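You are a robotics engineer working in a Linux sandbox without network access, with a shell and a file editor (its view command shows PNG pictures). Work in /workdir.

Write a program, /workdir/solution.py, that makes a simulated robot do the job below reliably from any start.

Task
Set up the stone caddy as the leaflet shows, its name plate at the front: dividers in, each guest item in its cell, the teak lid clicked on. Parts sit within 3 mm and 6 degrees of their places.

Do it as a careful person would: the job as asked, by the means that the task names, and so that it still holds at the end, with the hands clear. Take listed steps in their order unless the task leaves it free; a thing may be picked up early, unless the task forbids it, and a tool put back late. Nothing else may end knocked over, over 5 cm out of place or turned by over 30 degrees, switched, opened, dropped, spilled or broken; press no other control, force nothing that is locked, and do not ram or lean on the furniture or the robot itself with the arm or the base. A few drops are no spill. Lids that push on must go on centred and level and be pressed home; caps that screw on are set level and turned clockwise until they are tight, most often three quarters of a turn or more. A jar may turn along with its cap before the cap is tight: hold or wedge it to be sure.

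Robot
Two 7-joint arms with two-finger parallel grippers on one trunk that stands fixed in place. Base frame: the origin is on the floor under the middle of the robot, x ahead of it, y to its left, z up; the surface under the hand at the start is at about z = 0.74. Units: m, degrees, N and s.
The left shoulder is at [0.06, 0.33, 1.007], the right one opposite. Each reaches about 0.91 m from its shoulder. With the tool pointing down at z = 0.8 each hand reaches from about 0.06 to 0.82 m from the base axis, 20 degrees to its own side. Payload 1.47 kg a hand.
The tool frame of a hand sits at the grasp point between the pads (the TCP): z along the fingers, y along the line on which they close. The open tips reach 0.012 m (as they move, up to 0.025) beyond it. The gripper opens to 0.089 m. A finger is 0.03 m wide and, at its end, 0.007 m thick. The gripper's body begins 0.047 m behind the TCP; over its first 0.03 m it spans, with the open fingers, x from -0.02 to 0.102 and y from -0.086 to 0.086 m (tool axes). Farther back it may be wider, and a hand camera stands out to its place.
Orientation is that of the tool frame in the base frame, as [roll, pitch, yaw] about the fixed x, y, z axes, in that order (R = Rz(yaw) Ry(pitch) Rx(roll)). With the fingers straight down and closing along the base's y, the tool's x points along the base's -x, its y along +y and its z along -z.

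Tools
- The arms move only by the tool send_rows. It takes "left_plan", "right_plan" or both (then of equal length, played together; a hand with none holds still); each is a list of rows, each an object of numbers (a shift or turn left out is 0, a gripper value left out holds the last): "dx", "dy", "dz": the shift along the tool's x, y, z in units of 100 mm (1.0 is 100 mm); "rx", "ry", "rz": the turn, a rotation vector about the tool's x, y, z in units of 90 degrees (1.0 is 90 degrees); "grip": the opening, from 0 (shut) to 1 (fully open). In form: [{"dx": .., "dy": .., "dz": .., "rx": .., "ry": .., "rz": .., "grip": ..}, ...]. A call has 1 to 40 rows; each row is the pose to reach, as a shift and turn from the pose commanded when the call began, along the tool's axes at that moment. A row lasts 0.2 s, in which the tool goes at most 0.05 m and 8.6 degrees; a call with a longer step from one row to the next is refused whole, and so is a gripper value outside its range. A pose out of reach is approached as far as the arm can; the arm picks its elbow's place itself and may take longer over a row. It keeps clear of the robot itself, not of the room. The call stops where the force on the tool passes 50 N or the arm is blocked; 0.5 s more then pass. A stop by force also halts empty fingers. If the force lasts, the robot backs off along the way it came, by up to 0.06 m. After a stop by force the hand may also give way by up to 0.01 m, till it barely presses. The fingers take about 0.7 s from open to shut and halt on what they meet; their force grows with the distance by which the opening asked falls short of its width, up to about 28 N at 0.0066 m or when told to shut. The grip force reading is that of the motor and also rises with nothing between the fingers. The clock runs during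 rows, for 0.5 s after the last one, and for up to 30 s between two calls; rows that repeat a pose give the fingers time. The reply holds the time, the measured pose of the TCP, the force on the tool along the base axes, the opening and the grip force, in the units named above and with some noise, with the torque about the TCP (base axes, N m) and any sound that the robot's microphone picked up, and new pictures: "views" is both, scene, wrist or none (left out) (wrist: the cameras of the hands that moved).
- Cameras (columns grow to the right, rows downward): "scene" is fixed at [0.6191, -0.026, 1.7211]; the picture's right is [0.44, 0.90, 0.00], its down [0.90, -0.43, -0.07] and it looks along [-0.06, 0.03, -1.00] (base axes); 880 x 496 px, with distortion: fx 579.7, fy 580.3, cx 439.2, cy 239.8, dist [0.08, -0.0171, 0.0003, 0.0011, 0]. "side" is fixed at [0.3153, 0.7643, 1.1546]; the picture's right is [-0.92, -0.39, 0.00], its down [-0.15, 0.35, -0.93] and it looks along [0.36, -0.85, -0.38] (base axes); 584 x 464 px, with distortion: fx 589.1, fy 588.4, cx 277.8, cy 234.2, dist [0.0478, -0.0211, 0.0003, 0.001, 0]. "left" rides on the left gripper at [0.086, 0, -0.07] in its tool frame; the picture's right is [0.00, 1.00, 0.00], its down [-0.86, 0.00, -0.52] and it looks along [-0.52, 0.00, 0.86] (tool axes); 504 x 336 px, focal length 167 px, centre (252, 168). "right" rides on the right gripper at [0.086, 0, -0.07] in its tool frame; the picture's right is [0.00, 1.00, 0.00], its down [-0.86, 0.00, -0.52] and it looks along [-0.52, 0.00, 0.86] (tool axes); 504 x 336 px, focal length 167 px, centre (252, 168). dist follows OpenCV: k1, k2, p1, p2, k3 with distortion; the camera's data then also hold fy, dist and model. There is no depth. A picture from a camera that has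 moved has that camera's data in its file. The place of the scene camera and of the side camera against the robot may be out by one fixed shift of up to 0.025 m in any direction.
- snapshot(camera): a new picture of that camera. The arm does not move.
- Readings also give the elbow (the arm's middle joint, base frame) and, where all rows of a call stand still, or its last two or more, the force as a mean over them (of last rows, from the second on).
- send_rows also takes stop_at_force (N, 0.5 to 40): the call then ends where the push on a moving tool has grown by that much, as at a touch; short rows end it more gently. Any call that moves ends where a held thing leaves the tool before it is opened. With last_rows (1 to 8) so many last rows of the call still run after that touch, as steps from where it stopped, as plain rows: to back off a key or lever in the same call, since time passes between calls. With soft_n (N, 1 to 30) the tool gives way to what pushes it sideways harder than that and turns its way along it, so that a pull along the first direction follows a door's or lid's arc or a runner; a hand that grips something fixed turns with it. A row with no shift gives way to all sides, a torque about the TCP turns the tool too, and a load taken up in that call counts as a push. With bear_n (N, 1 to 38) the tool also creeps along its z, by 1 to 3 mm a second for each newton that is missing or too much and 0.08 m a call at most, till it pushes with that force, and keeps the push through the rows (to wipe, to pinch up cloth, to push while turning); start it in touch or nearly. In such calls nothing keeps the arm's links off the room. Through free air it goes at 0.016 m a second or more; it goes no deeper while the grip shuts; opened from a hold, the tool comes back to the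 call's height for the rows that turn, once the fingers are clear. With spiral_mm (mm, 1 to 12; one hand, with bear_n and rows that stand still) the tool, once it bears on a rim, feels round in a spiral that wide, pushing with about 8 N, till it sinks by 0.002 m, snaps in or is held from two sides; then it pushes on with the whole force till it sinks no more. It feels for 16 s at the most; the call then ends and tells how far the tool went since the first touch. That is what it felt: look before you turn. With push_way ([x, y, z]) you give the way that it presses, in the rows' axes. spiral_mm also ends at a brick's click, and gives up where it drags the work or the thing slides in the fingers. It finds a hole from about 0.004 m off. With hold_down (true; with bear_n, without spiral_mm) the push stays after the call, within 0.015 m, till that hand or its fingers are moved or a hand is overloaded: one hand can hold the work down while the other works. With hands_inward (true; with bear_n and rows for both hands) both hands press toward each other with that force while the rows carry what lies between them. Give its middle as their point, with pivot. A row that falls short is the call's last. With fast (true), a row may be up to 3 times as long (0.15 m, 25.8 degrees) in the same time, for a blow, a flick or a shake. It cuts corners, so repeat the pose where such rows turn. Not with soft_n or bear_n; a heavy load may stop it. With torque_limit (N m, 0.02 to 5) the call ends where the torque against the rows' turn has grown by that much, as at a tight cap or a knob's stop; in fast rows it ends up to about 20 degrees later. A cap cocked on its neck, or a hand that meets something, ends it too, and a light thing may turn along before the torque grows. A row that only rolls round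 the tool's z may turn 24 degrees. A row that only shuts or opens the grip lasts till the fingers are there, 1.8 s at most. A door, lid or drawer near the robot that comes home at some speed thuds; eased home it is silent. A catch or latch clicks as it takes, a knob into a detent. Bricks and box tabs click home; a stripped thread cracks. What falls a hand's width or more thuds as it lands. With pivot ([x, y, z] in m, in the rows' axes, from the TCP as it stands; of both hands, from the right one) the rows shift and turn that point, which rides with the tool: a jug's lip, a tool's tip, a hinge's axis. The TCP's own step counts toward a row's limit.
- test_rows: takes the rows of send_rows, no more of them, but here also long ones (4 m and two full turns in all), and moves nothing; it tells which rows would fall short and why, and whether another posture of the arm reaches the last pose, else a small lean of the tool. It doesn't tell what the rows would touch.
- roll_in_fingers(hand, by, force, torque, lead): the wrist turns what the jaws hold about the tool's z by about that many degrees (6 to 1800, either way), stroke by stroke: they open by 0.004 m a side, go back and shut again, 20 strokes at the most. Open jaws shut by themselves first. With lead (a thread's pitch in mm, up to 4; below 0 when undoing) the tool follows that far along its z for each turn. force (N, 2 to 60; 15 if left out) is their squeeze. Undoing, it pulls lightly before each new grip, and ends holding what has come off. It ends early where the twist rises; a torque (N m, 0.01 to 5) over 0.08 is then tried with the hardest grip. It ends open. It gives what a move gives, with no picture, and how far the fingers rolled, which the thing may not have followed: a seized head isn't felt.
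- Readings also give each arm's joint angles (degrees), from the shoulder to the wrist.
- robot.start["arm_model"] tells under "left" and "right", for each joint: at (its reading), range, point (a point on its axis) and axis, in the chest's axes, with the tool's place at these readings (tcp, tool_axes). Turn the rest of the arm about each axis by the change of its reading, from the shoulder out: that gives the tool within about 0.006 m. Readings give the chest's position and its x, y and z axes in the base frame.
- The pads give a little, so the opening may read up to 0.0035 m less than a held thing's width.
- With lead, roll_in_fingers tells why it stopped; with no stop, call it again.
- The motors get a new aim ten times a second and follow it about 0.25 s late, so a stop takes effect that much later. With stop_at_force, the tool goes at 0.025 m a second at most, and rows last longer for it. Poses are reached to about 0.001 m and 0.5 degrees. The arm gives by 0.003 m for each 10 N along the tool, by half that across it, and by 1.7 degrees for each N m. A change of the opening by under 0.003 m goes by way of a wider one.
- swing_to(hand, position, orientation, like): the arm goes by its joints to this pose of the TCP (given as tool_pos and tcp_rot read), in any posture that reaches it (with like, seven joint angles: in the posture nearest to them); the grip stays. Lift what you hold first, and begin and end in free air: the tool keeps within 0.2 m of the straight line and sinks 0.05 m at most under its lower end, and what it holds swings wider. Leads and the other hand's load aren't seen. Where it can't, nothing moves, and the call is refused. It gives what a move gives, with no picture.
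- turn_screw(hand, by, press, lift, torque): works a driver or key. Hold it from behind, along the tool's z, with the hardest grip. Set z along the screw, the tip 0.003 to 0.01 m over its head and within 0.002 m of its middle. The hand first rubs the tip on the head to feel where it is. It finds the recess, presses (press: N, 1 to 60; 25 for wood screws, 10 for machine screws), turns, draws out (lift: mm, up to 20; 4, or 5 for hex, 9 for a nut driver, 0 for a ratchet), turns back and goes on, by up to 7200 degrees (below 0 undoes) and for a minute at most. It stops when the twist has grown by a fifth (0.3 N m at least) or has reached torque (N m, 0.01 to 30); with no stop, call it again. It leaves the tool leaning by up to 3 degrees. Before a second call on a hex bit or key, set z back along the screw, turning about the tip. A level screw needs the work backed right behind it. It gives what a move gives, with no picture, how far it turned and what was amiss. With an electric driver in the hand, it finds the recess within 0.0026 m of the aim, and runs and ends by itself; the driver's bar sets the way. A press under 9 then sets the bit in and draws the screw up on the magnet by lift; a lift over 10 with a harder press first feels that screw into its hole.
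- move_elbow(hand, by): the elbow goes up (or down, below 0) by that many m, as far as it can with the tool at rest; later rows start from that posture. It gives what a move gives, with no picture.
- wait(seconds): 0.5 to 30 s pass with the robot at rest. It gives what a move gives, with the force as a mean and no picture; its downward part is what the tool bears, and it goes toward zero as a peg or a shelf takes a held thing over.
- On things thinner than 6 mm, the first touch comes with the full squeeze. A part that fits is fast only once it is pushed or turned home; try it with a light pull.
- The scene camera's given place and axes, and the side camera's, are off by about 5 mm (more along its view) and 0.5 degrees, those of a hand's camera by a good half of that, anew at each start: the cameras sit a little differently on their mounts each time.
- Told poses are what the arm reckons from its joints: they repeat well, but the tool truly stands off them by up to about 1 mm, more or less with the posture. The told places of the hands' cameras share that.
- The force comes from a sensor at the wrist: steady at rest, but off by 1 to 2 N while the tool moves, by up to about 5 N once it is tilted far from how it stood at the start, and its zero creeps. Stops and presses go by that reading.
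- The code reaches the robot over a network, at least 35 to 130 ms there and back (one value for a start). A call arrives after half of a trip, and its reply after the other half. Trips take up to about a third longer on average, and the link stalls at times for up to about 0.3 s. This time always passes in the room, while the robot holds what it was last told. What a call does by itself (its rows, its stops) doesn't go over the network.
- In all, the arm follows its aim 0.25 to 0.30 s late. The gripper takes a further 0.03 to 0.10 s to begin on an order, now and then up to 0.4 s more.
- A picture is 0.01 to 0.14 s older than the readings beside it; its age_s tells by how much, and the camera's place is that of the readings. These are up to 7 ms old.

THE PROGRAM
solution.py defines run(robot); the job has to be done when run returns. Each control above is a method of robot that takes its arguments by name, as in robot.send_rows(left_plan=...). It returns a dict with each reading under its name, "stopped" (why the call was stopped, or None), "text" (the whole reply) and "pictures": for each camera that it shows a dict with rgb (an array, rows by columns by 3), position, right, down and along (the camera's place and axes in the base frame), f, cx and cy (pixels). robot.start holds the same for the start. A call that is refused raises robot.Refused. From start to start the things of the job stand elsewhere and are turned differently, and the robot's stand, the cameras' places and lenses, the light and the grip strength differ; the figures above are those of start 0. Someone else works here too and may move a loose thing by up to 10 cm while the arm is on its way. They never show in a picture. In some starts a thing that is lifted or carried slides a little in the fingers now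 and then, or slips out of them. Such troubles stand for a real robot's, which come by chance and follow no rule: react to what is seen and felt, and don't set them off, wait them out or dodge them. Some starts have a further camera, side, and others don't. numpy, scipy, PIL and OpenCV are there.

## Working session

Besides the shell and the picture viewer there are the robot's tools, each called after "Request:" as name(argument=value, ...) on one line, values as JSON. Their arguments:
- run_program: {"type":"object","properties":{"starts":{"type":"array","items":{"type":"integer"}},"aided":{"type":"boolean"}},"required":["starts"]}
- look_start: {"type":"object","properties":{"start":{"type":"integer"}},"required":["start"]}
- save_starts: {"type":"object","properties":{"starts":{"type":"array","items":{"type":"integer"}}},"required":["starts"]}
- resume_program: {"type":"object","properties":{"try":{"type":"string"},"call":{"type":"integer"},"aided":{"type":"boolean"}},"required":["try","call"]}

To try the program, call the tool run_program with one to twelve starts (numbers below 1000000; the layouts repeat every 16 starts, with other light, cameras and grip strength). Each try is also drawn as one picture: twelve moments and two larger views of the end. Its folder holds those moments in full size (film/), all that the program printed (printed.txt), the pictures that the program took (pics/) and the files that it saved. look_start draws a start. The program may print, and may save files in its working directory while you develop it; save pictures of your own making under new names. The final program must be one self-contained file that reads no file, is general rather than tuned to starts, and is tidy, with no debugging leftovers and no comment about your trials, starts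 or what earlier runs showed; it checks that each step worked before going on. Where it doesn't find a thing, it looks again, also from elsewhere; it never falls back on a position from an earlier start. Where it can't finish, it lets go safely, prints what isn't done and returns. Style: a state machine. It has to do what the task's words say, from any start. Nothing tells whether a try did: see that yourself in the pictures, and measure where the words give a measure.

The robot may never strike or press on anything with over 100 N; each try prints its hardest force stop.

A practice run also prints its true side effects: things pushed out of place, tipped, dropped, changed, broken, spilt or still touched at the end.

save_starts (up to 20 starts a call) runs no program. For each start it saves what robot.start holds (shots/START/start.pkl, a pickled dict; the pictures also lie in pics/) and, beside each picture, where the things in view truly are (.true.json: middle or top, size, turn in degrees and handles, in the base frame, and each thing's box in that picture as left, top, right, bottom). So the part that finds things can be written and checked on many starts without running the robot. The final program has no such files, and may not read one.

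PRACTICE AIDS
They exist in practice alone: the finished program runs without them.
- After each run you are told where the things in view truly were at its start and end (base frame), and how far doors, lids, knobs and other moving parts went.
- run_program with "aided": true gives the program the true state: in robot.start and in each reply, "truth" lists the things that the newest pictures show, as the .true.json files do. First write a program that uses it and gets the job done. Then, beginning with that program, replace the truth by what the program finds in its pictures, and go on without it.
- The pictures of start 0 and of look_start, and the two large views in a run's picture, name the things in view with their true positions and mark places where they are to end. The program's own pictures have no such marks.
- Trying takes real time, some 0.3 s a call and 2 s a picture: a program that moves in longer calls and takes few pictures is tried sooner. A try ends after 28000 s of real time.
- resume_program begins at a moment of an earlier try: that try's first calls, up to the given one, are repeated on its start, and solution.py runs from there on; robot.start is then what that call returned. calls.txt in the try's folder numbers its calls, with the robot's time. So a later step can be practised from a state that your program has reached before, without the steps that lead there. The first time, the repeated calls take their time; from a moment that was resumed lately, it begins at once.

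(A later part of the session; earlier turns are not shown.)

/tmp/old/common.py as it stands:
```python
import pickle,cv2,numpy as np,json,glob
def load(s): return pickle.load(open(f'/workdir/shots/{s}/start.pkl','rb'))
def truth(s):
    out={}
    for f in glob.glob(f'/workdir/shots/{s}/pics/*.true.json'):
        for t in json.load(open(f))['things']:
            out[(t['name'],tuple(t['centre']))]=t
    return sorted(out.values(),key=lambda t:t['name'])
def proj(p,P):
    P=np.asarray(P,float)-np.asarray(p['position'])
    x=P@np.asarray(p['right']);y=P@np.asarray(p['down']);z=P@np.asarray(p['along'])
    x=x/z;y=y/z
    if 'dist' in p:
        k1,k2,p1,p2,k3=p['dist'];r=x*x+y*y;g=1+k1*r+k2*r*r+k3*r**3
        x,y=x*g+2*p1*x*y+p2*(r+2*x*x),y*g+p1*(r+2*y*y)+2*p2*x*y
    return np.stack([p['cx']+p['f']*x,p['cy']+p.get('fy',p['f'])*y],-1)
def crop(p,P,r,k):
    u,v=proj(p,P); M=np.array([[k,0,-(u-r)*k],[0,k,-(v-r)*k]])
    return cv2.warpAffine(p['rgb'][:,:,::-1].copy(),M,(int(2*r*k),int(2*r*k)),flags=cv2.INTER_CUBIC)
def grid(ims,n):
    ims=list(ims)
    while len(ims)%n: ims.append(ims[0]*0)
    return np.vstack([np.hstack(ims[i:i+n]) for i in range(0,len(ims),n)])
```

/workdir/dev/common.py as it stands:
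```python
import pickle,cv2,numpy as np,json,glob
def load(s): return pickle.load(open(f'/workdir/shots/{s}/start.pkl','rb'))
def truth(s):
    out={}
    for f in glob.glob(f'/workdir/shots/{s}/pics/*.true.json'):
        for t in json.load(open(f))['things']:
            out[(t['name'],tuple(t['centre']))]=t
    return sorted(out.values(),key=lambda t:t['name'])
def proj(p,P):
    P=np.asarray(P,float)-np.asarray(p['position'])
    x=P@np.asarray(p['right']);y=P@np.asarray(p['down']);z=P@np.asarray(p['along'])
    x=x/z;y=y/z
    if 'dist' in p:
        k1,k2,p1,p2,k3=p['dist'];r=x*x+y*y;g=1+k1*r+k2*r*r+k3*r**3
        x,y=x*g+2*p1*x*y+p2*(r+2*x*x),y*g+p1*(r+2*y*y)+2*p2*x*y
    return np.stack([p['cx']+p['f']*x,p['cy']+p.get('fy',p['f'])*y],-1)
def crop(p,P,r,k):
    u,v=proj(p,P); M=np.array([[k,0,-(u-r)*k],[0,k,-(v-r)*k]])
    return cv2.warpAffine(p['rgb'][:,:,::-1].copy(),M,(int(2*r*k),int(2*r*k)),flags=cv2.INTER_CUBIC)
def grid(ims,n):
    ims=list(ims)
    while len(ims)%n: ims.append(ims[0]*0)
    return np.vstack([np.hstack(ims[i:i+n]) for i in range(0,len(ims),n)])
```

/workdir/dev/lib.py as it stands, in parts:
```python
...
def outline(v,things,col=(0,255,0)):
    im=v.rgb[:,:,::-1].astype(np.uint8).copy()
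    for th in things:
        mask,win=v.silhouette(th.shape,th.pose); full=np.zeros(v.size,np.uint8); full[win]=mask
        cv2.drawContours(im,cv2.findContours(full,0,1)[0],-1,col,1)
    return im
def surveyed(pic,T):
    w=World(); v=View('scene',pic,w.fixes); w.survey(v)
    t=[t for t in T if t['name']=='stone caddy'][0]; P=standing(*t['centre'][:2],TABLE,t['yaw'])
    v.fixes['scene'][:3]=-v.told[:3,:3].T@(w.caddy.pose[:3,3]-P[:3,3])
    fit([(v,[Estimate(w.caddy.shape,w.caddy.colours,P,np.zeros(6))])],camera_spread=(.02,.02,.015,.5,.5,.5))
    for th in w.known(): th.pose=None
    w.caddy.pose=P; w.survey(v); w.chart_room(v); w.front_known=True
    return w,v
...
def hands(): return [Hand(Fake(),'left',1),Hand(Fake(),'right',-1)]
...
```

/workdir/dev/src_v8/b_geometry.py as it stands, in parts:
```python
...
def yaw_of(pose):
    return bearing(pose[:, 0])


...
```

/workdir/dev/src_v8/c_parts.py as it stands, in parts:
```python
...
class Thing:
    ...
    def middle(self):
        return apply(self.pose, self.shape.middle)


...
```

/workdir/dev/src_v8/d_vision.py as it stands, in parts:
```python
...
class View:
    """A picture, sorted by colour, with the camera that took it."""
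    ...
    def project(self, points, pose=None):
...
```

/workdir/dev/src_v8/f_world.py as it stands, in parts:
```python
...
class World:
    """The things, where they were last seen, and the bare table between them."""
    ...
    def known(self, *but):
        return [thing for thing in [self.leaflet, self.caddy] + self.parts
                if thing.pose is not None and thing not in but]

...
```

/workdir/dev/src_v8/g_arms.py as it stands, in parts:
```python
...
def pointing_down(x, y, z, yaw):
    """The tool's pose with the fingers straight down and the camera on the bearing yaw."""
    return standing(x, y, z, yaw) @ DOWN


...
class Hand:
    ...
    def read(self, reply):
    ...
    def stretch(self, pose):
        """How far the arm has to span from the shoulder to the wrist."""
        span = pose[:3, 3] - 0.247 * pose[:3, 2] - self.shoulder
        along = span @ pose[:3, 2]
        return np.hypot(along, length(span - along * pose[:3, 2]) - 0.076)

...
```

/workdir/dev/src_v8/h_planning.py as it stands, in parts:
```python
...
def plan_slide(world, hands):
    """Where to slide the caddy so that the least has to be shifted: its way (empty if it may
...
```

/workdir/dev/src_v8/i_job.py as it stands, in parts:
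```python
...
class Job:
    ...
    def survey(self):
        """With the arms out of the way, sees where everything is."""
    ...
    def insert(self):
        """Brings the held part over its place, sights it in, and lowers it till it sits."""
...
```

```bash
cd /workdir && cat src/d_vision.py; nproc
```

```text
# ---------------------------------------------------------------------------------------------
# Vision
# ---------------------------------------------------------------------------------------------

def paint(mask, pixels):
    hull = cv2.convexHull(np.round(np.clip(pixels, -4e3, 4e3) * 8).astype(np.int32))
    cv2.fillConvexPoly(mask, hull, 1, shift=3)


def disc(radius):
    return cv2.getStructuringElement(cv2.MORPH_ELLIPSE, (2 * radius + 1, 2 * radius + 1))


class View:
    """A picture, sorted by colour, with the camera that took it."""

    def __init__(self, camera, picture, fixes, tool=None, gap=None):
        self.camera, self.fixes, self.tool, self.gap = camera, fixes, tool, gap
        self.told = shift(*(picture['position'] if tool is None else apply(tool, CAMERA_MOUNT)))
        axes = np.column_stack([picture[key] for key in ('right', 'down', 'along')])
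        self.told[:3, :3] = Rotation.from_matrix(axes).as_matrix()
        self.focal = np.array([picture['f'], picture.get('fy', picture['f'])])
        self.centre = np.array([picture['cx'], picture['cy']]) - 0.5
        self.dist = np.asarray(picture.get('dist', np.zeros(5)), float)
        self.rgb = np.asarray(picture['rgb'], np.float32)
        self.size = self.rgb.shape[:2]
        self.sort_colours()
        self.covered = self.own_hand() if tool is not None else np.zeros(self.size, bool)

    @property
    def pose(self):
        return self.told @ twist(self.fixes[self.camera])

    def sort_colours(self):
        logs = np.log(cv2.GaussianBlur(self.rgb, (0, 0), 0.8) + 4)
        sample = logs[::3, ::3].reshape(-1, 3)
        sample = sample[sample[:, 1] > np.log(60)]
        blueness = sample[:, 2] - sample[:, 0]
        counts, steps = np.histogram(blueness, 90, (-0.3, 0.6))
        counts = np.convolve(counts, np.hanning(9), 'same')
        peaks = (counts >= np.roll(counts, 1)) & (counts >= np.roll(counts, -1))
        bluest = steps[np.flatnonzero(peaks & (counts > 0.15 * counts.max()))[-1]]
        table = sample[np.abs(blueness - bluest) < 0.04]
        self.light = logs[..., 1] - np.median(table[:, 1])
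        tint = (logs[..., ::2] - logs[..., 1:2]) - np.median(table[:, ::2] - table[:, 1:2], axis=0)
        self.tint = tint - GREY.astype(np.float32)
        strength = np.linalg.norm(self.tint, axis=2)
        hue = np.degrees(np.arctan2(self.tint[..., 1], self.tint[..., 0]))
        self.masks = {name: ((hue - low) % 360 < high - low) & (strength > least)
                      for name, (low, high, least) in HUES.items()}
        coloured = np.any(list(self.masks.values()), axis=0)
        self.faint = {name: ((hue - low + 12) % 360 < high - low + 24) & (strength > 0.4 * least)
                      for name, (low, high, least) in HUES.items() if name != 'blue'}
        self.masks['table'] = ~coloured & (np.linalg.norm(tint, axis=2) < strength)
        plain = ~coloured & ~self.masks['table']
        self.masks['grey'] = plain & (self.light > -0.62)
        self.masks['dark'] = ~coloured & (self.light < -0.62)

    def own_hand(self):
        """The pixels that the camera's own gripper may cover."""
        mask = np.zeros(self.size, np.uint8)
        mask[290:] = 1
        for block in finger_blocks(self.gap):
            paint(mask, self.project(apply(self.tool, block.corners)))
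        return cv2.dilate(mask, disc(2)) > 0

    def project(self, points, pose=None):
        seen = apply(inverse(self.pose if pose is None else pose), points)
        flat = seen[..., :2] / np.maximum(seen[..., 2:], 0.005)
        if self.dist.any():
            k1, k2, p1, p2, k3 = self.dist
            x, y = flat[..., 0], flat[..., 1]
            r = np.minimum(x * x + y * y, 2.0)
            gain = 1 + r * (k1 + r * (k2 + r * k3))
            flat = np.stack([x * gain + 2 * p1 * x * y + p2 * (r + 2 * x * x),
                             y * gain + 2 * p2 * x * y + p1 * (r + 2 * y * y)], axis=-1)
        return flat * self.focal + self.centre

    def silhouette(self, shape, pose, grow=0, above=0.0):
        """The pixels that the shape covers, or as much of it as lies above a height: a mask, and
        the window of the picture that it fills."""
        corners = apply(pose, shape.corners)
        pixels = self.project(np.maximum(corners, (-np.inf, -np.inf, above)))
        low = np.clip(pixels.min(0) - grow - 1, 0, np.array(self.size[::-1]) - 1).astype(int)
        high = np.clip(pixels.max(0) + grow + 2, low + 1, self.size[::-1]).astype(int)
        mask = np.zeros((high - low)[::-1], np.uint8)
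        for solid in shape.spans:
            if corners[solid, 2].max() > above:
                paint(mask, pixels[solid] - low)
        if grow:
            mask = cv2.dilate(mask, disc(grow))
        return mask > 0, np.s_[low[1]:high[1], low[0]:high[0]]

    def inside(self, pixels, margin=3):
        last = np.array(self.size[::-1]) - 1
        return np.all((pixels > margin) & (pixels < last - margin), axis=-1)

    def open_to(self, pixels):
        """Which of the pixels are in the picture, and not covered by the camera's own gripper."""
        return self.inside(pixels) & (self.sample(self.covered, pixels[None])[0] < 0.1)

    def sample(self, image, pixels):
        flat = pixels.reshape(len(pixels), -1, 2).astype(np.float32)
        out = cv2.remap(image.astype(np.float32, copy=False), flat, None, cv2.INTER_LINEAR,
                        borderMode=cv2.BORDER_REPLICATE)
        return out.reshape(pixels.shape[:-1] + image.shape[2:])


def find_edges(view, shape, pose, colours, hiders, reach):
    """Seeks each visible edge point of the shape within reach pixels of where it should show.

    Returns the points (in the thing's frame), the pixels where they were found, the edges'
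    normals there, which of them lie on the outline, and the number of points that were sought.
    """
    camera = view.pose
    points, tangents, outward, outline = shape.edges(apply(inverse(pose), camera[:3, 3]))
    placed = apply(pose, points)
    pixels = view.project(placed, camera)
    along = view.project(apply(pose, points + tangents * 0.001), camera) - pixels
    keep = view.inside(pixels) & (np.linalg.norm(along, axis=1) > 0.12 * view.focal[0] * 0.001
                                  / np.linalg.norm(placed - camera[:3, 3], axis=1))
    for other, its_pose in hiders:
        local = inverse(its_pose)
        starts = apply(local, placed)
        keep &= ~other.crosses(starts, apply(local, camera[:3, 3]) - starts, 0.0015)
    if keep.any():
        keep[keep] = view.sample(view.covered, pixels[keep, None])[:, 0] < 0.1
    if not keep.any():
        return np.zeros((0, 3)), np.zeros((0, 2)), np.zeros((0, 2)), np.zeros(0), 0
    points, outward, outline, pixels = points[keep], outward[keep], outline[keep], pixels[keep]
    along = unit(along[keep])
    normals = np.c_[-along[:, 1], along[:, 0]]
    off = view.project(apply(pose, points + outward * 0.001), camera) - pixels
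    normals *= np.where((normals * off).sum(1) < 0, -1, 1)[:, None]

    steps = np.arange(-reach - 2, reach + 2.01, 0.5)
    grid = (pixels[:, None, None] + normals[:, None, None] * steps[:, None, None]
            + along[:, None, None] * np.array([-1.0, 0.0, 1.0])[:, None])
    profile = view.sample(view.rgb, grid).mean(2)
    slope = (profile[:, 5:-3] - profile[:, 3:-5])
    strength = np.linalg.norm(slope, axis=2)
    own = np.any([view.faint.get(c, view.masks[c]) for c in colours], axis=0)
    if colours[0] == 'grey':
        own = view.masks['grey']
    own = view.sample(own, grid).mean(2)
    inner, outer = own[:, :-8], own[:, 8:]
    gate = inner * np.where(outline[:, None], 1 - 0.75 * outer, 1.0)
    if colours[0] == 'grey':
        gate = gate * np.where(slope.sum(2) < 0, 1.0, 0.4 * (1 - outer))
    peak = (strength >= np.roll(strength, 1, 1)) & (strength >= np.roll(strength, -1, 1))
    peak[:, [0, -1]] = False
    score = peak * gate * np.sqrt(strength) * np.exp(-0.5 * (steps[4:-4] / reach) ** 2)
    best, rows = np.clip(score.argmax(1), 1, score.shape[1] - 2), np.arange(len(score))
    before, at, after = (strength[rows, best + i] for i in (-1, 0, 1))
    where = steps[4:-4][best] + 0.25 * (before - after) / np.minimum(before - 2 * at + after, -1e-6)
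    found = (score[rows, best] > 1.0) & (at > 7)
    pixels = pixels + normals * where[:, None]
    return points[found], pixels[found], normals[found], outline[found], len(points)


class Estimate:
    """A thing's pose as a fit may change it: by a twist about pivot, of the given spread
    (metres and degrees). With in_hand, pose and pivot count from the tool of each view.
    A seventh unknown takes up the pixels by which blur makes the thing look thicker."""

    def __init__(self, shape, colours, pose, spread, pivot=None, in_hand=False):
        self.shape, self.colours, self.in_hand = shape, colours, in_hand
        self.start = pose
        self.pivot = shift(*apply(pose, shape.middle)) if pivot is None else pivot
        self.spread = np.r_[spread[:3], np.radians(spread[3:]), 0.4] + 1e-7
        self.change = np.zeros(7)
        self.matched = self.sought = 0

    @property
    def pose(self):
        return self.pivot @ twist(self.change[:6]) @ inverse(self.pivot) @ self.start

    @property
    def share(self):
        return self.matched / max(self.sought, 1)

    def frame(self, view):
        return view.tool if self.in_hand else np.eye(4)


def fit(sightings, hiders=(), reaches=(4, 3, 2, 1.5), camera_spread=None):
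    """Fits estimates to the edges in views. sightings pairs each view with the estimates that
    it shows. With camera_spread, the mounting error of the views' camera is fitted too."""
    estimates = list(dict.fromkeys(e for _, shown in sightings for e in shown))
    fix = np.zeros(6)
    spreads = np.concatenate([e.spread for e in estimates] + [np.full(6, 1e-7)])
    if camera_spread is not None:
        fix = sightings[0][0].fixes[sightings[0][0].camera]
        spreads[-6:] = np.r_[camera_spread[:3], np.radians(camera_spread[3:])]
    for reach in reaches:
        matches = []
        for e in estimates:
            e.sought = 0
        for view, shown in sightings:
            for e in shown:
                others = [(o.shape, o.frame(view) @ o.pose) for o in shown if o is not e]
                *found, sought = find_edges(view, e.shape, e.frame(view) @ e.pose, e.colours,
                                            list(hiders) + others, reach)
                matches.append((view, e, *found))
                e.sought += sought
        for _ in range(4):
            state = np.concatenate([e.change for e in estimates] + [fix])
            normal, pull = np.diag(spreads ** -2.0), -state / spreads ** 2
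            for e in estimates:
                e.matched = 0
            for view, e, points, pixels, normals, outline in matches:
                camera, pivot = view.pose, e.frame(view) @ e.pivot
                placed = apply(e.frame(view) @ e.pose, points)
                miss = ((view.project(placed, camera) - pixels) * normals).sum(1)
                miss += e.change[6] * outline
                seen, scaled = apply(inverse(camera), placed), normals * view.focal
                slope = np.c_[scaled, -(scaled * seen[:, :2]).sum(1) / seen[:, 2]] / seen[:, 2:]
                local = slope @ camera[:3, :3].T @ pivot[:3, :3]
                lever = apply(inverse(pivot), placed) - e.change[:3]
                rows, i = np.zeros((len(miss), len(spreads))), 7 * estimates.index(e)
                rows[:, i:i + 7] = np.c_[local, np.cross(lever, local), outline]
                rows[:, -6:] = -np.c_[slope, np.cross(seen, slope)]
                weight = 2.0 / (1 + (miss / (0.3 * reach)) ** 2) ** 2
                normal += rows.T @ (rows * weight[:, None])
                pull -= rows.T @ (weight * miss)
                e.matched += int((np.abs(miss) < 0.8).sum())
            step = np.linalg.solve(normal, pull)
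            for i, e in enumerate(estimates):
                e.change = e.change + step[7 * i:7 * i + 7]
            fix += step[-6:]

2
```

```bash
cd /workdir && cat > dev/t17.py <<'EOF'
import sys; sys.path.insert(0,'dev')
from lib import *
def pic(path):
    j=json.load(open(path+'.json')); j['rgb']=cv2.imread(path+'.png')[:,:,::-1].copy(); return j
if __name__=='__main__':
    print(open('runs/047_start311/pics/007_scene.json').read()[:600])
    for run,names in (('047_start310',['006_scene','019_scene','054_scene','069_scene']),('047_start311',['007_scene','022_scene'])):
        w=World()
        for n in names:
            print('==',run,n)
            v=View('scene',pic(f'runs/{run}/pics/{n}'),w.fixes)
            for p in w.parts: p.pose=None
            w.survey(v)
            for p in w.parts[:3]: print(p.name,p.rest,None if p.pose is None else (p.middle.round(3),round(yaw_of(p.pose))))
            cv2.imwrite(f'/tmp/o_{run}_{n}.png',outline(v,w.known()))
EOF
python dev/t17.py 2>&1 | grep -v "shampoo\|lotion\|gel\|salts\|shower\|jar\|lid" | cut -c1-160
```

```text
{"position": [0.3737, 0.1104, 1.7694], "right": [-0.6573, -0.7536, 0.0], "down": [-0.7245, 0.6319, -0.2752], "along": [0.2074, -0.1809, -0.9614], "f": 643.3, "c
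== 047_start310 006_scene
find scene caddy upright 1.0 0.98 [614.95  14.26 740.09]
find scene caddy upright 1.0 0.98 [614.95  14.26 740.09]
find scene long divider racked 0.65 0.67 [659.33 207.43 746.  ]
find scene long divider racked 0.64 0.58 [656.48 234.04 746.  ]
find scene long divider racked 0.62 0.67 [704.86 211.84 746.  ]
find scene first short divider racked 0.92 0.88 [702.46 237.41 746.  ]
find scene first short divider racked 0.96 0.67 [613.42 207.64 746.  ]
find scene first short divider racked 0.95 0.87 [610.63 221.18 746.  ]
find scene second short divider racked 0.92 0.88 [702.46 237.41 746.  ]
find scene second short divider racked 0.92 0.88 [702.46 237.41 746.  ]
find scene second short divider racked 0.92 1.0 [702.72 233.58 746.  ]
long divider racked (array([0.659, 0.207, 0.766]), 96)
first short divider racked (array([0.611, 0.221, 0.766]), 95)
second short divider racked (array([0.703, 0.234, 0.766]), 95)
== 047_start310 019_scene
merit scene caddy 1.0
find scene long divider racked 0.65 0.58 [656.49 234.04 746.  ]
find scene long divider racked 0.64 0.67 [659.09 208.43 746.  ]
find scene long divider racked 0.62 0.67 [704.91 211.62 746.  ]
find scene first short divider racked 0.92 0.9 [702.49 237.5  746.  ]
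find scene first short divider racked 0.96 0.66 [613.42 207.42 746.  ]
find scene first short divider racked 0.96 0.87 [610.72 220.4  746.  ]
find scene second short divider racked 0.92 0.9 [702.49 237.5  746.  ]
find scene second short divider racked 0.92 0.9 [702.49 237.5  746.  ]
find scene second short divider racked 0.92 1.0 [702.76 233.66 746.  ]
long divider racked (array([0.659, 0.208, 0.766]), 96)
first short divider racked (array([0.611, 0.22 , 0.766]), 95)
second short divider racked (array([0.703, 0.234, 0.766]), 95)
== 047_start310 054_scene
merit scene caddy 1.0
find scene long divider racked 0.64 0.58 [656.49 234.04 746.  ]
find scene long divider racked 0.64 0.67 [659.06 208.8  746.  ]
find scene long divider racked 0.62 0.67 [704.89 211.8  746.  ]
find scene first short divider racked 0.92 0.9 [702.5  237.43 746.  ]
find scene first short divider racked 0.96 0.68 [613.41 207.74 746.  ]
find scene first short divider racked 0.93 0.87 [610.6  222.05 746.  ]
find scene second short divider racked 0.96 0.68 [613.41 207.74 746.  ]
find scene second short divider racked 0.93 0.87 [610.6  222.05 746.  ]
find scene second short divider racked 0.96 0.87 [611.05 216.88 746.  ]
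long divider racked (array([0.659, 0.209, 0.766]), 96)
first short divider racked (array([0.702, 0.237, 0.766]), 95)
second short divider racked (array([0.611, 0.217, 0.766]), 95)
== 047_start310 069_scene
merit scene caddy 0.31
find scene caddy upright 0.99 0.99 [559.44  16.9  740.09]
find scene long divider racked 0.64 0.58 [656.48 234.04 746.  ]
find scene long divider racked 0.64 0.67 [659.09 208.22 746.  ]
find scene long divider racked 0.62 0.67 [704.89 211.79 746.  ]
find scene first short divider racked 0.89 0.88 [702.41 237.58 746.  ]
find scene first short divider racked 0.96 0.65 [613.44 206.72 746.  ]
find scene first short divider racked 0.94 0.87 [610.72 220.68 746.  ]
find scene second short divider racked 0.89 0.88 [702.41 237.58 746.  ]
find scene second short divider racked 0.92 1.0 [702.71 233.72 746.  ]
find scene second short divider racked 0.89 0.88 [702.41 237.58 746.  ]
long divider racked (array([0.659, 0.208, 0.766]), 96)
first short divider racked (array([0.611, 0.221, 0.766]), 95)
second short divider racked (array([0.703, 0.234, 0.766]), 95)
== 047_start311 007_scene
find scene caddy upright 1.0 0.73 [597.62 123.33 740.04]
find scene long divider racked 0.96 0.84 [693.52 303.71 746.  ]
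find scene long divider racked 0.88 0.73 [692.69 297.95 746.  ]
find scene long divider racked 0.96 0.84 [693.52 303.71 746.  ]
find scene first short divider racked 0.94 0.77 [738.65 295.17 745.99]
find scene first short divider racked 0.96 0.73 [784.18 287.35 746.  ]
find scene first short divider racked 0.97 0.74 [738.42 294.99 745.99]
find scene second short divider racked 0.96 0.73 [784.18 287.35 746.  ]
find scene second short divider racked 0.96 0.73 [784.18 287.35 746.  ]
find scene second short divider racked 0.94 0.74 [784.18 287.37 746.  ]
long divider racked (array([0.694, 0.304, 0.766]), 80)
first short divider racked (array([0.738, 0.295, 0.766]), 80)
second short divider racked (array([0.784, 0.287, 0.766]), 80)
== 047_start311 022_scene
merit scene caddy 1.0
find scene long divider racked 0.96 0.82 [693.5 303.6 746. ]
find scene long divider racked 0.88 0.72 [692.7  297.81 746.  ]
find scene long divider racked 0.8 0.66 [696.33 318.1  745.99]
find scene first short divider racked 0.96 0.73 [784.16 287.31 746.  ]
find scene first short divider racked 0.96 0.74 [738.41 294.98 745.99]
find scene first short divider racked 0.96 0.74 [738.41 294.98 745.99]
find scene second short divider racked 0.96 0.73 [784.16 287.31 746.  ]
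find scene second short divider racked 0.96 0.73 [784.16 287.31 746.  ]
find scene second short divider racked 0.92 0.74 [784.25 287.51 746.  ]
long divider racked (array([0.693, 0.304, 0.766]), 80)
first short divider racked (array([0.738, 0.295, 0.766]), 80)
second short divider racked (array([0.784, 0.287, 0.766]), 80)
```

```bash
cd /workdir && cat > dev/t18.py <<'EOF'
import sys; sys.path.insert(0,'dev')
from t17 import *
ims=[]
w=World()
v=View('scene',pic('runs/047_start310/pics/006_scene'),w.fixes)
u=v.project(np.array([0.656,0.228,0.766])).astype(int)
def cr(a): return cv2.resize(a[u[1]-50:u[1]+50,u[0]-50:u[0]+50],None,fx=5,fy=5,interpolation=cv2.INTER_NEAREST)
ims=[cr(v.rgb[:,:,::-1].astype(np.uint8)*1),cr(np.dstack([v.masks['wood']*255,v.faint['wood']*255,v.masks['pink']*255]).astype(np.uint8))]
cv2.imwrite('/tmp/a.png',np.hstack(ims))
for n in ('074_left','076_left','079_left','081_left','085_left','088_left','097_left'): pass
import os
L=sorted(f for f in os.listdir('runs/047_start310/pics') if f.endswith('left.png') and len(f.split('_')[0])==3)[1:13]
print(L)
cv2.imwrite('/tmp/b.png',grid([cv2.imread('runs/047_start310/pics/'+f) for f in L],3))
EOF
python dev/t18.py
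```

```text
['012_left.png', '015_left.png', '058_left.png', '074_left.png', '076_left.png', '079_left.png', '081_left.png', '085_left.png', '088_left.png', '097_left.png', '111_left.png', '118_left.png']
```

View /tmp/a.png

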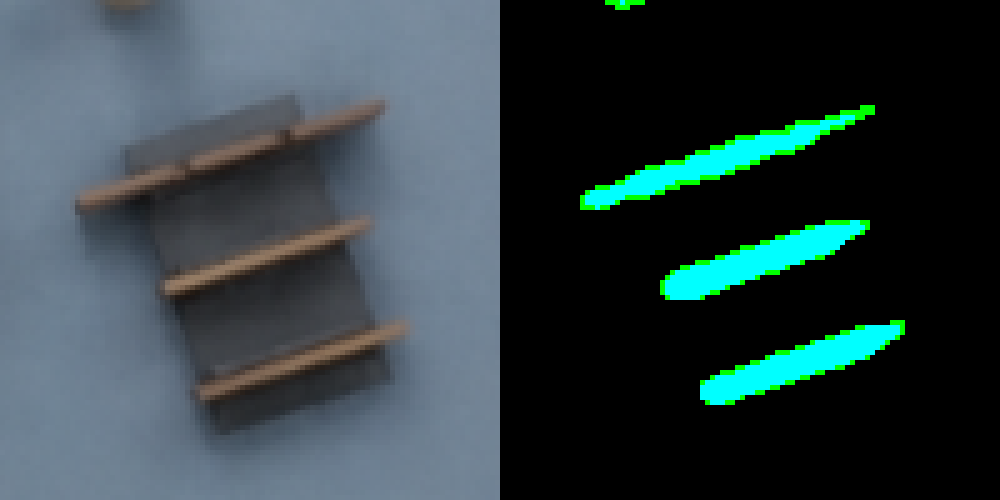

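View /tmp/b.png

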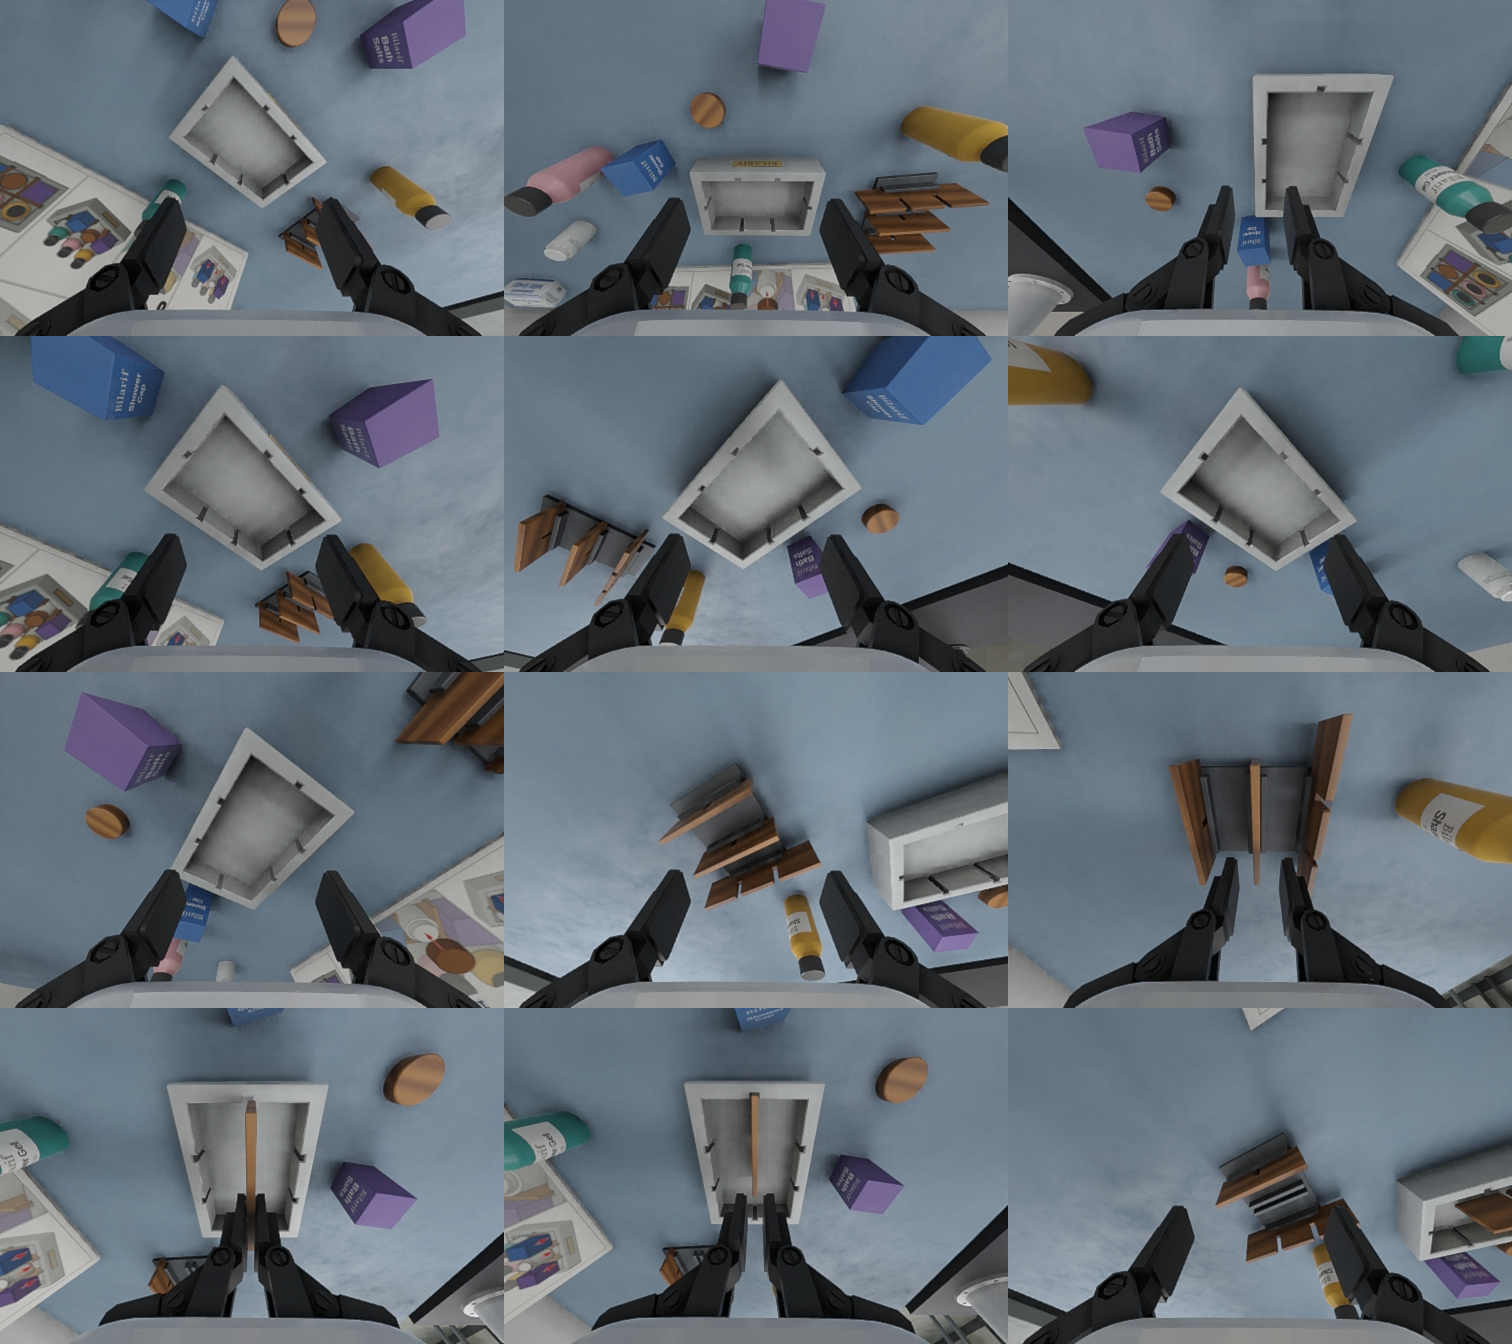

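```bash
cd /workdir && cat src/b_gripper.py | sed -n 1,71p; cat > dev/t19.py <<'EOF'
import sys; sys.path.insert(0,'dev')
from t17 import *
import lib
lib.log=lambda *a:None
w,v=surveyed(pic('runs/047_start311/pics/022_scene'),[{'name':'stone caddy','centre':[0.586,0.118,0.76],'yaw':176}])
H=hands()
for p in w.parts: print(p.name,p.middle.round(3),[round(h.stretch(pointing_down(*p.middle[:2],0.81,0)),4) for h in H])
try:
    way,b=plan_slide(w,H); print(way[-1][:2,3],[p.name for p in b])
except Setback as e: print(e)
EOF
python dev/t19.py
```

```text
# ---------------------------------------------------------------------------------------------
# The gripper
# ---------------------------------------------------------------------------------------------

DOWN = turn('x', 180)
FULL_GAP = 0.0889
CAMERA_MOUNT = (0.086, 0.0, -0.07)


def tip_reach(gap):
    """How far the finger tips reach beyond the TCP; they swing forward as they shut."""
    return np.sqrt(0.055 ** 2 - (gap / 2 - 0.009) ** 2) - 0.0299


def finger_blocks(gap):
    tip, blocks = tip_reach(gap), []
    for s in (-1, 1):
        inner = s * gap / 2
        blocks += [Block((-0.016, 0.016), (inner, inner + s * 0.007), (tip - 0.040, tip)),
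                   Block((-0.016, 0.016), (inner, inner + s * 0.013), (tip - 0.045, tip - 0.017)),
                   Block((-0.020, 0.020), (inner, inner + s * 0.020), (tip - 0.056, tip - 0.037)),
                   Block((-0.020, 0.020), (inner, inner + s * 0.036), (tip - 0.075, tip - 0.050)),
                   Block((-0.020, 0.020), (s * 0.01, inner + s * 0.042), (-0.09, tip - 0.066))]
    return blocks


def bulk_solids():
    """The gripper's body, its camera and the wrist."""
    return [Block((-0.022, 0.022), (-0.05, 0.05), (-0.08, -0.047)),
            Block((0.02, 0.106), (-0.025, 0.025), (-0.16, -0.058)),
            Drum(0.045, -0.16, -0.075), Drum(0.06, -0.32, -0.16)]


@functools.lru_cache(maxsize=200)
def gripper_points(gap):
    """Points on the skin of the whole gripper, closer together on the fingers."""
    blocks = finger_blocks(gap)
    return np.vstack([block.skin(0.008) for block in blocks[:4] + blocks[5:9]]
                     + [solid.skin(0.02) for solid in blocks[4::5] + bulk_solids()])


def tips_of(tool, gap):
    return tool @ shift(z=tip_reach(gap))


class Grasp:
    """A way to hold a part: where on it the finger tips are, its width there, and how the tool
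    is turned, all in the part's frame. A gentle grasp squeezes with about 10 N, which dents no
    carton. By a grasp that stands, the part can be stood on the table."""

    def __init__(self, tips, width, gentle=False, way=DOWN):
        self.tips, self.width, self.gentle = np.array(tips, float), width, gentle
        self.shut = max(width - (0.0032 if gentle else 0.008), 0)
        self.pose = shift(*tips) @ way @ shift(z=-tip_reach(width))
        self.slant = lean_of(way @ DOWN)
        self.stands = self.slant < 50

    def slanted(self, slant, size):
        """The same, with the tool leaning from the axis of a part of this size. The fingers stay
        short of the side and of the end to which they point, since it may rest on either."""
        way = DOWN @ turn('y', slant)
        across, along = 0.002 + 0.016 * np.abs(way[[0, 2], 0])
        x = np.sign(way[0, 2]) * min(0.005, self.width / 2 - across)
        z = max(self.tips[2], along) if abs(slant) <= 90 else min(self.tips[2], size - along)
        return Grasp((x, 0, z), self.width, self.gentle, way)

    def holds(self, gap):
        """Whether fingers that were told to shut on the part have it, by the gap that is left."""
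        return (self.shut + self.width) / 2 < gap < self.width + 0.004
long divider [0.681 0.294 0.766] [np.float64(0.5485), np.float64(0.8061)]
first short divider [0.726 0.286 0.766] [np.float64(0.5933), np.float64(0.8328)]
second short divider [0.77  0.279 0.766] [np.float64(0.6382), np.float64(0.8609)]
shampoo [0.722 0.019 0.786] [np.float64(0.6574), np.float64(0.6745)]
body lotion [ 0.594 -0.176  0.786] [np.float64(0.6612), np.float64(0.4821)]
shower gel [ 0.615 -0.028  0.786] [np.float64(0.5865), np.float64(0.5581)]
bath salts [ 0.538 -0.05   0.769] [np.float64(0.5371), np.float64(0.4811)]
shower cap [ 0.557 -0.339  0.769] [np.float64(0.7587), np.float64(0.4239)]
cotton jar [ 0.74  -0.141  0.767] [np.float64(0.7528), np.float64(0.6319)]
teak lid [ 0.524 -0.184  0.747] [np.float64(0.6186), np.float64(0.4133)]
[0.52 0.08] []
```

```bash
cd /workdir && grep -h "^refine.*divider\|refine [a-z ]*divider" runs/04[0-6]_*/log.txt runs/03[0-8]_*/log.txt 2>/dev/null | awk '{for(i=1;i<=NF;i++) if($i=="merit") print $(i+1)}' | sort | uniq -c | head -60; ls runs/046_start43 | head; cat dev/dbg.py; cat runs/047_start310/pics/085_left.json
```

```text
      1 0.50
      1 0.53
      1 0.54
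      1 0.55
      2 0.56
      1 0.59
      1 0.60
      1 0.62
      1 0.64
      1 0.65
      1 0.67
      3 0.69
      1 0.70
      2 0.71
      1 0.72
      2 0.73
      1 0.74
      1 0.75
      4 0.76
      5 0.77
      2 0.78
      7 0.79
      7 0.80
     11 0.81
     16 0.82
      7 0.83
     13 0.84
     16 0.85
     15 0.86
     28 0.87
     18 0.88
     18 0.89
     12 0.90
      5 0.91
      1 0.93
      1 0.94
      1 0.98
calls.txt
film
film.png
fits
log.txt
pics
printed.txt
solution.py
views


# ---- development hooks ----
import pickle, time, os, traceback
_LOG = open('log.txt', 'w')
_T = [0.0]
def _fmt(a):
    if isinstance(a, (float, np.floating)): return '%.2f' % a
    if isinstance(a, np.ndarray): return '[' + ' '.join('%.2f' % x for x in a.ravel()) + ']'
    return str(a)
def log(*a):
    if a[0] == 'merit' and (a[3] is None or a[3] > 0.72): return
    _LOG.write('%.0f #%d ' % (_T[0], _N[0]) + ' '.join(map(_fmt, a)) + '\n'); _LOG.flush()
_N = [0]
_fit0 = fit
_F = [0]
def fit(sightings, hiders=(), reaches=(4, 3, 2, 1.5), camera_spread=None):
    v0 = sightings[0][0]
    _fit0(sightings, hiders, reaches, camera_spread)
    if v0.tool is not None and len(sightings) != 3:
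        m = [(v, e, *find_edges(v, e.shape, e.frame(v) @ e.pose, e.colours, list(hiders), 1.5)[:4]) for v, es in sightings for e in es]
        _F[0] += 1
        os.makedirs('fits', exist_ok=True)
        ims = []
        for view, _ in sightings[:4]:
            k = 2
            im = cv2.resize(view.rgb[:, :, ::-1].astype(np.uint8), None, fx=k, fy=k, interpolation=cv2.INTER_CUBIC)
            for v, e, pts, pix, nrm, _ in m:
                if v is not view: continue
                pose = e.frame(v) @ e.pose
                for q in v.project(apply(pose, e.shape.edges(apply(inverse(pose), v.pose[:3, 3]))[0])):
                    cv2.circle(im, tuple(np.int32(np.round((q + .5) * k - .5))), 0, (0, 0, 255), -1)
                if len(pts):
                    miss = ((v.project(apply(pose, pts)) - pix) * nrm).sum(1)
                    for q, d in zip(pix, miss):
                        cv2.circle(im, tuple(np.int32(np.round((q + .5) * k - .5))), 1, (0, 255, 0) if abs(d) < .8 else (0, 255, 255), -1)
            ims.append(im[60:600, 204:804])
        cv2.imwrite('fits/%03d_%d.jpg' % (_N[0], _F[0]), np.hstack(ims))
_view0 = View.__init__
def _view(self, camera, picture, *a, **k):
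    _view0(self, camera, picture, *a, **k); self.picture = picture
    os.makedirs('views', exist_ok=True)
    w = _JOB[0].world if _JOB else None
    state = w and dict(fixes={c: f.copy() for c, f in w.fixes.items()}, things={t.name: (t.pose, t.rest, getattr(t, 'placed', False)) for t in [w.leaflet, w.caddy] + w.parts}, held={h.name: (h.held and h.held.name, h.hold) for h in _JOB[0].hands})
    if _TR[0] and w:
        for h in _JOB[0].hands:
            if h.held and h.name == camera:
                mid = apply(h.pose @ h.hold, h.held.shape.middle)
                ts = [t for t in _TR[0] if h.held.name.replace('first ', '').replace('second ', '') in t['name']]
                if ts:
                    t = min(ts, key=lambda t: length(mid - t['centre']))
                    log('  true-hold', (np.array(t['centre']) - mid) @ h.pose[:3, :3] * 1000, 'tilt', t['tilt'])
    if _TR[0] and w and camera == 'scene':
        for th in w.known(w.leaflet):
            nm = th.name.replace('first ', '').replace('second ', '')
            ts = [t for t in _TR[0] if nm in t['name']]
            if ts:
                t = min(ts, key=lambda t: length(th.middle - t['centre']))
                if length(th.middle - t['centre']) > 0.006 or t['tilt'] > 2: log('  TRUE', th.name, (np.array(t['centre']) - th.middle) * 1000, 'tilt', t['tilt'])
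        for th in w.parts:
            if th.pose is None: log('  TRUE missing', th.name, [(t['centre'], t['yaw'], t['tilt']) for t in _TR[0] if th.name.replace('first ', '').replace('second ', '') in t['name']]) if w.front_known else None
    pickle.dump(dict(camera=camera, picture=picture, tool=self.tool, gap=self.gap, state=state, truth=_TR[0]), open('views/%03d.pkl' % _N[0], 'wb'))
View.__init__ = _view
_JOB, _TR = [], [None]
def _inject(robot, k): return robot.send_rows(**k)
class _Spy:
    def __init__(s, r): s.r = r; s.start = r.start; s.Refused = r.Refused
    def __getattr__(s, n):
        def call(**k):
            _N[0] += 1
            r = _inject(s.r, k) if n == 'send_rows' else getattr(s.r, n)(**k)
            _T[0] = r.get('t', _T[0]); _TR[0] = r.get('truth')
            snd = {k: v for k, v in r.items() if not k.startswith(('left_', 'right_', 'chest')) and k not in ('t', 'text', 'pictures', 'truth', 'stopped') and 'allow a turn' not in k and 'stopped in' not in k and k != 'taken'}
            if r.get('stopped') and 'as much as was asked' not in r['stopped'] or snd: log('  !', n, r.get('stopped'), snd)
            return r
        return call
def _traced(name):
    f = getattr(Job, name)
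    def g(self, *a):
        t = time.process_time()
        log('>', name, self.part and self.part.name, self.hand and self.hand.name)
        if name in ('choose',): pickle.dump((self.world.fixes, self.world.room, {t.name: (t.pose, t.rest, getattr(t, 'placed', False)) for t in [self.world.leaflet, self.world.caddy] + self.world.parts}, [h.calibrated for h in self.hands], self.caddy_set), open('views/state%03d.pkl' % _N[0], 'wb'))
        try: return f(self, *a)
        except Exception as e:
            log('  EXC', repr(e)); raise
    setattr(Job, name, g)
for _n, _f in list(vars(Job).items()):
    if callable(_f) and _f.__code__.co_argcount == 1 and _n not in ('run', 'snapped', 'next_step', 'other_views', 'tick_off'): _traced(_n)
def run(robot):
    job = Job(_Spy(robot)); _JOB.append(job); t = time.process_time()
    if os.path.exists('/workdir/dev/resume.pkl'):
        fixes, job.world.room, things, cal, job.caddy_set = pickle.load(open('/workdir/dev/resume.pkl', 'rb'))
        job.world.fixes.update(fixes); job.world.front_known = True
        for th in [job.world.leaflet, job.world.caddy] + job.world.parts: th.pose, th.rest, th.placed = things[th.name]
        for h, c in zip(job.hands, cal): h.calibrated = c
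    try: job.run()
    except Exception: log(traceback.format_exc()); raise
    log('cpu', time.process_time() - t)
{"position": [0.736, 0.1681, 0.9097], "right": [-0.4157, -0.9095, -0.0022], "down": [-0.7796, 0.355, 0.5159], "along": [-0.4685, 0.2163, -0.8566], "f": 166.6, "cx": 252.0, "cy": 168.0, "age_s": 0.027}
```

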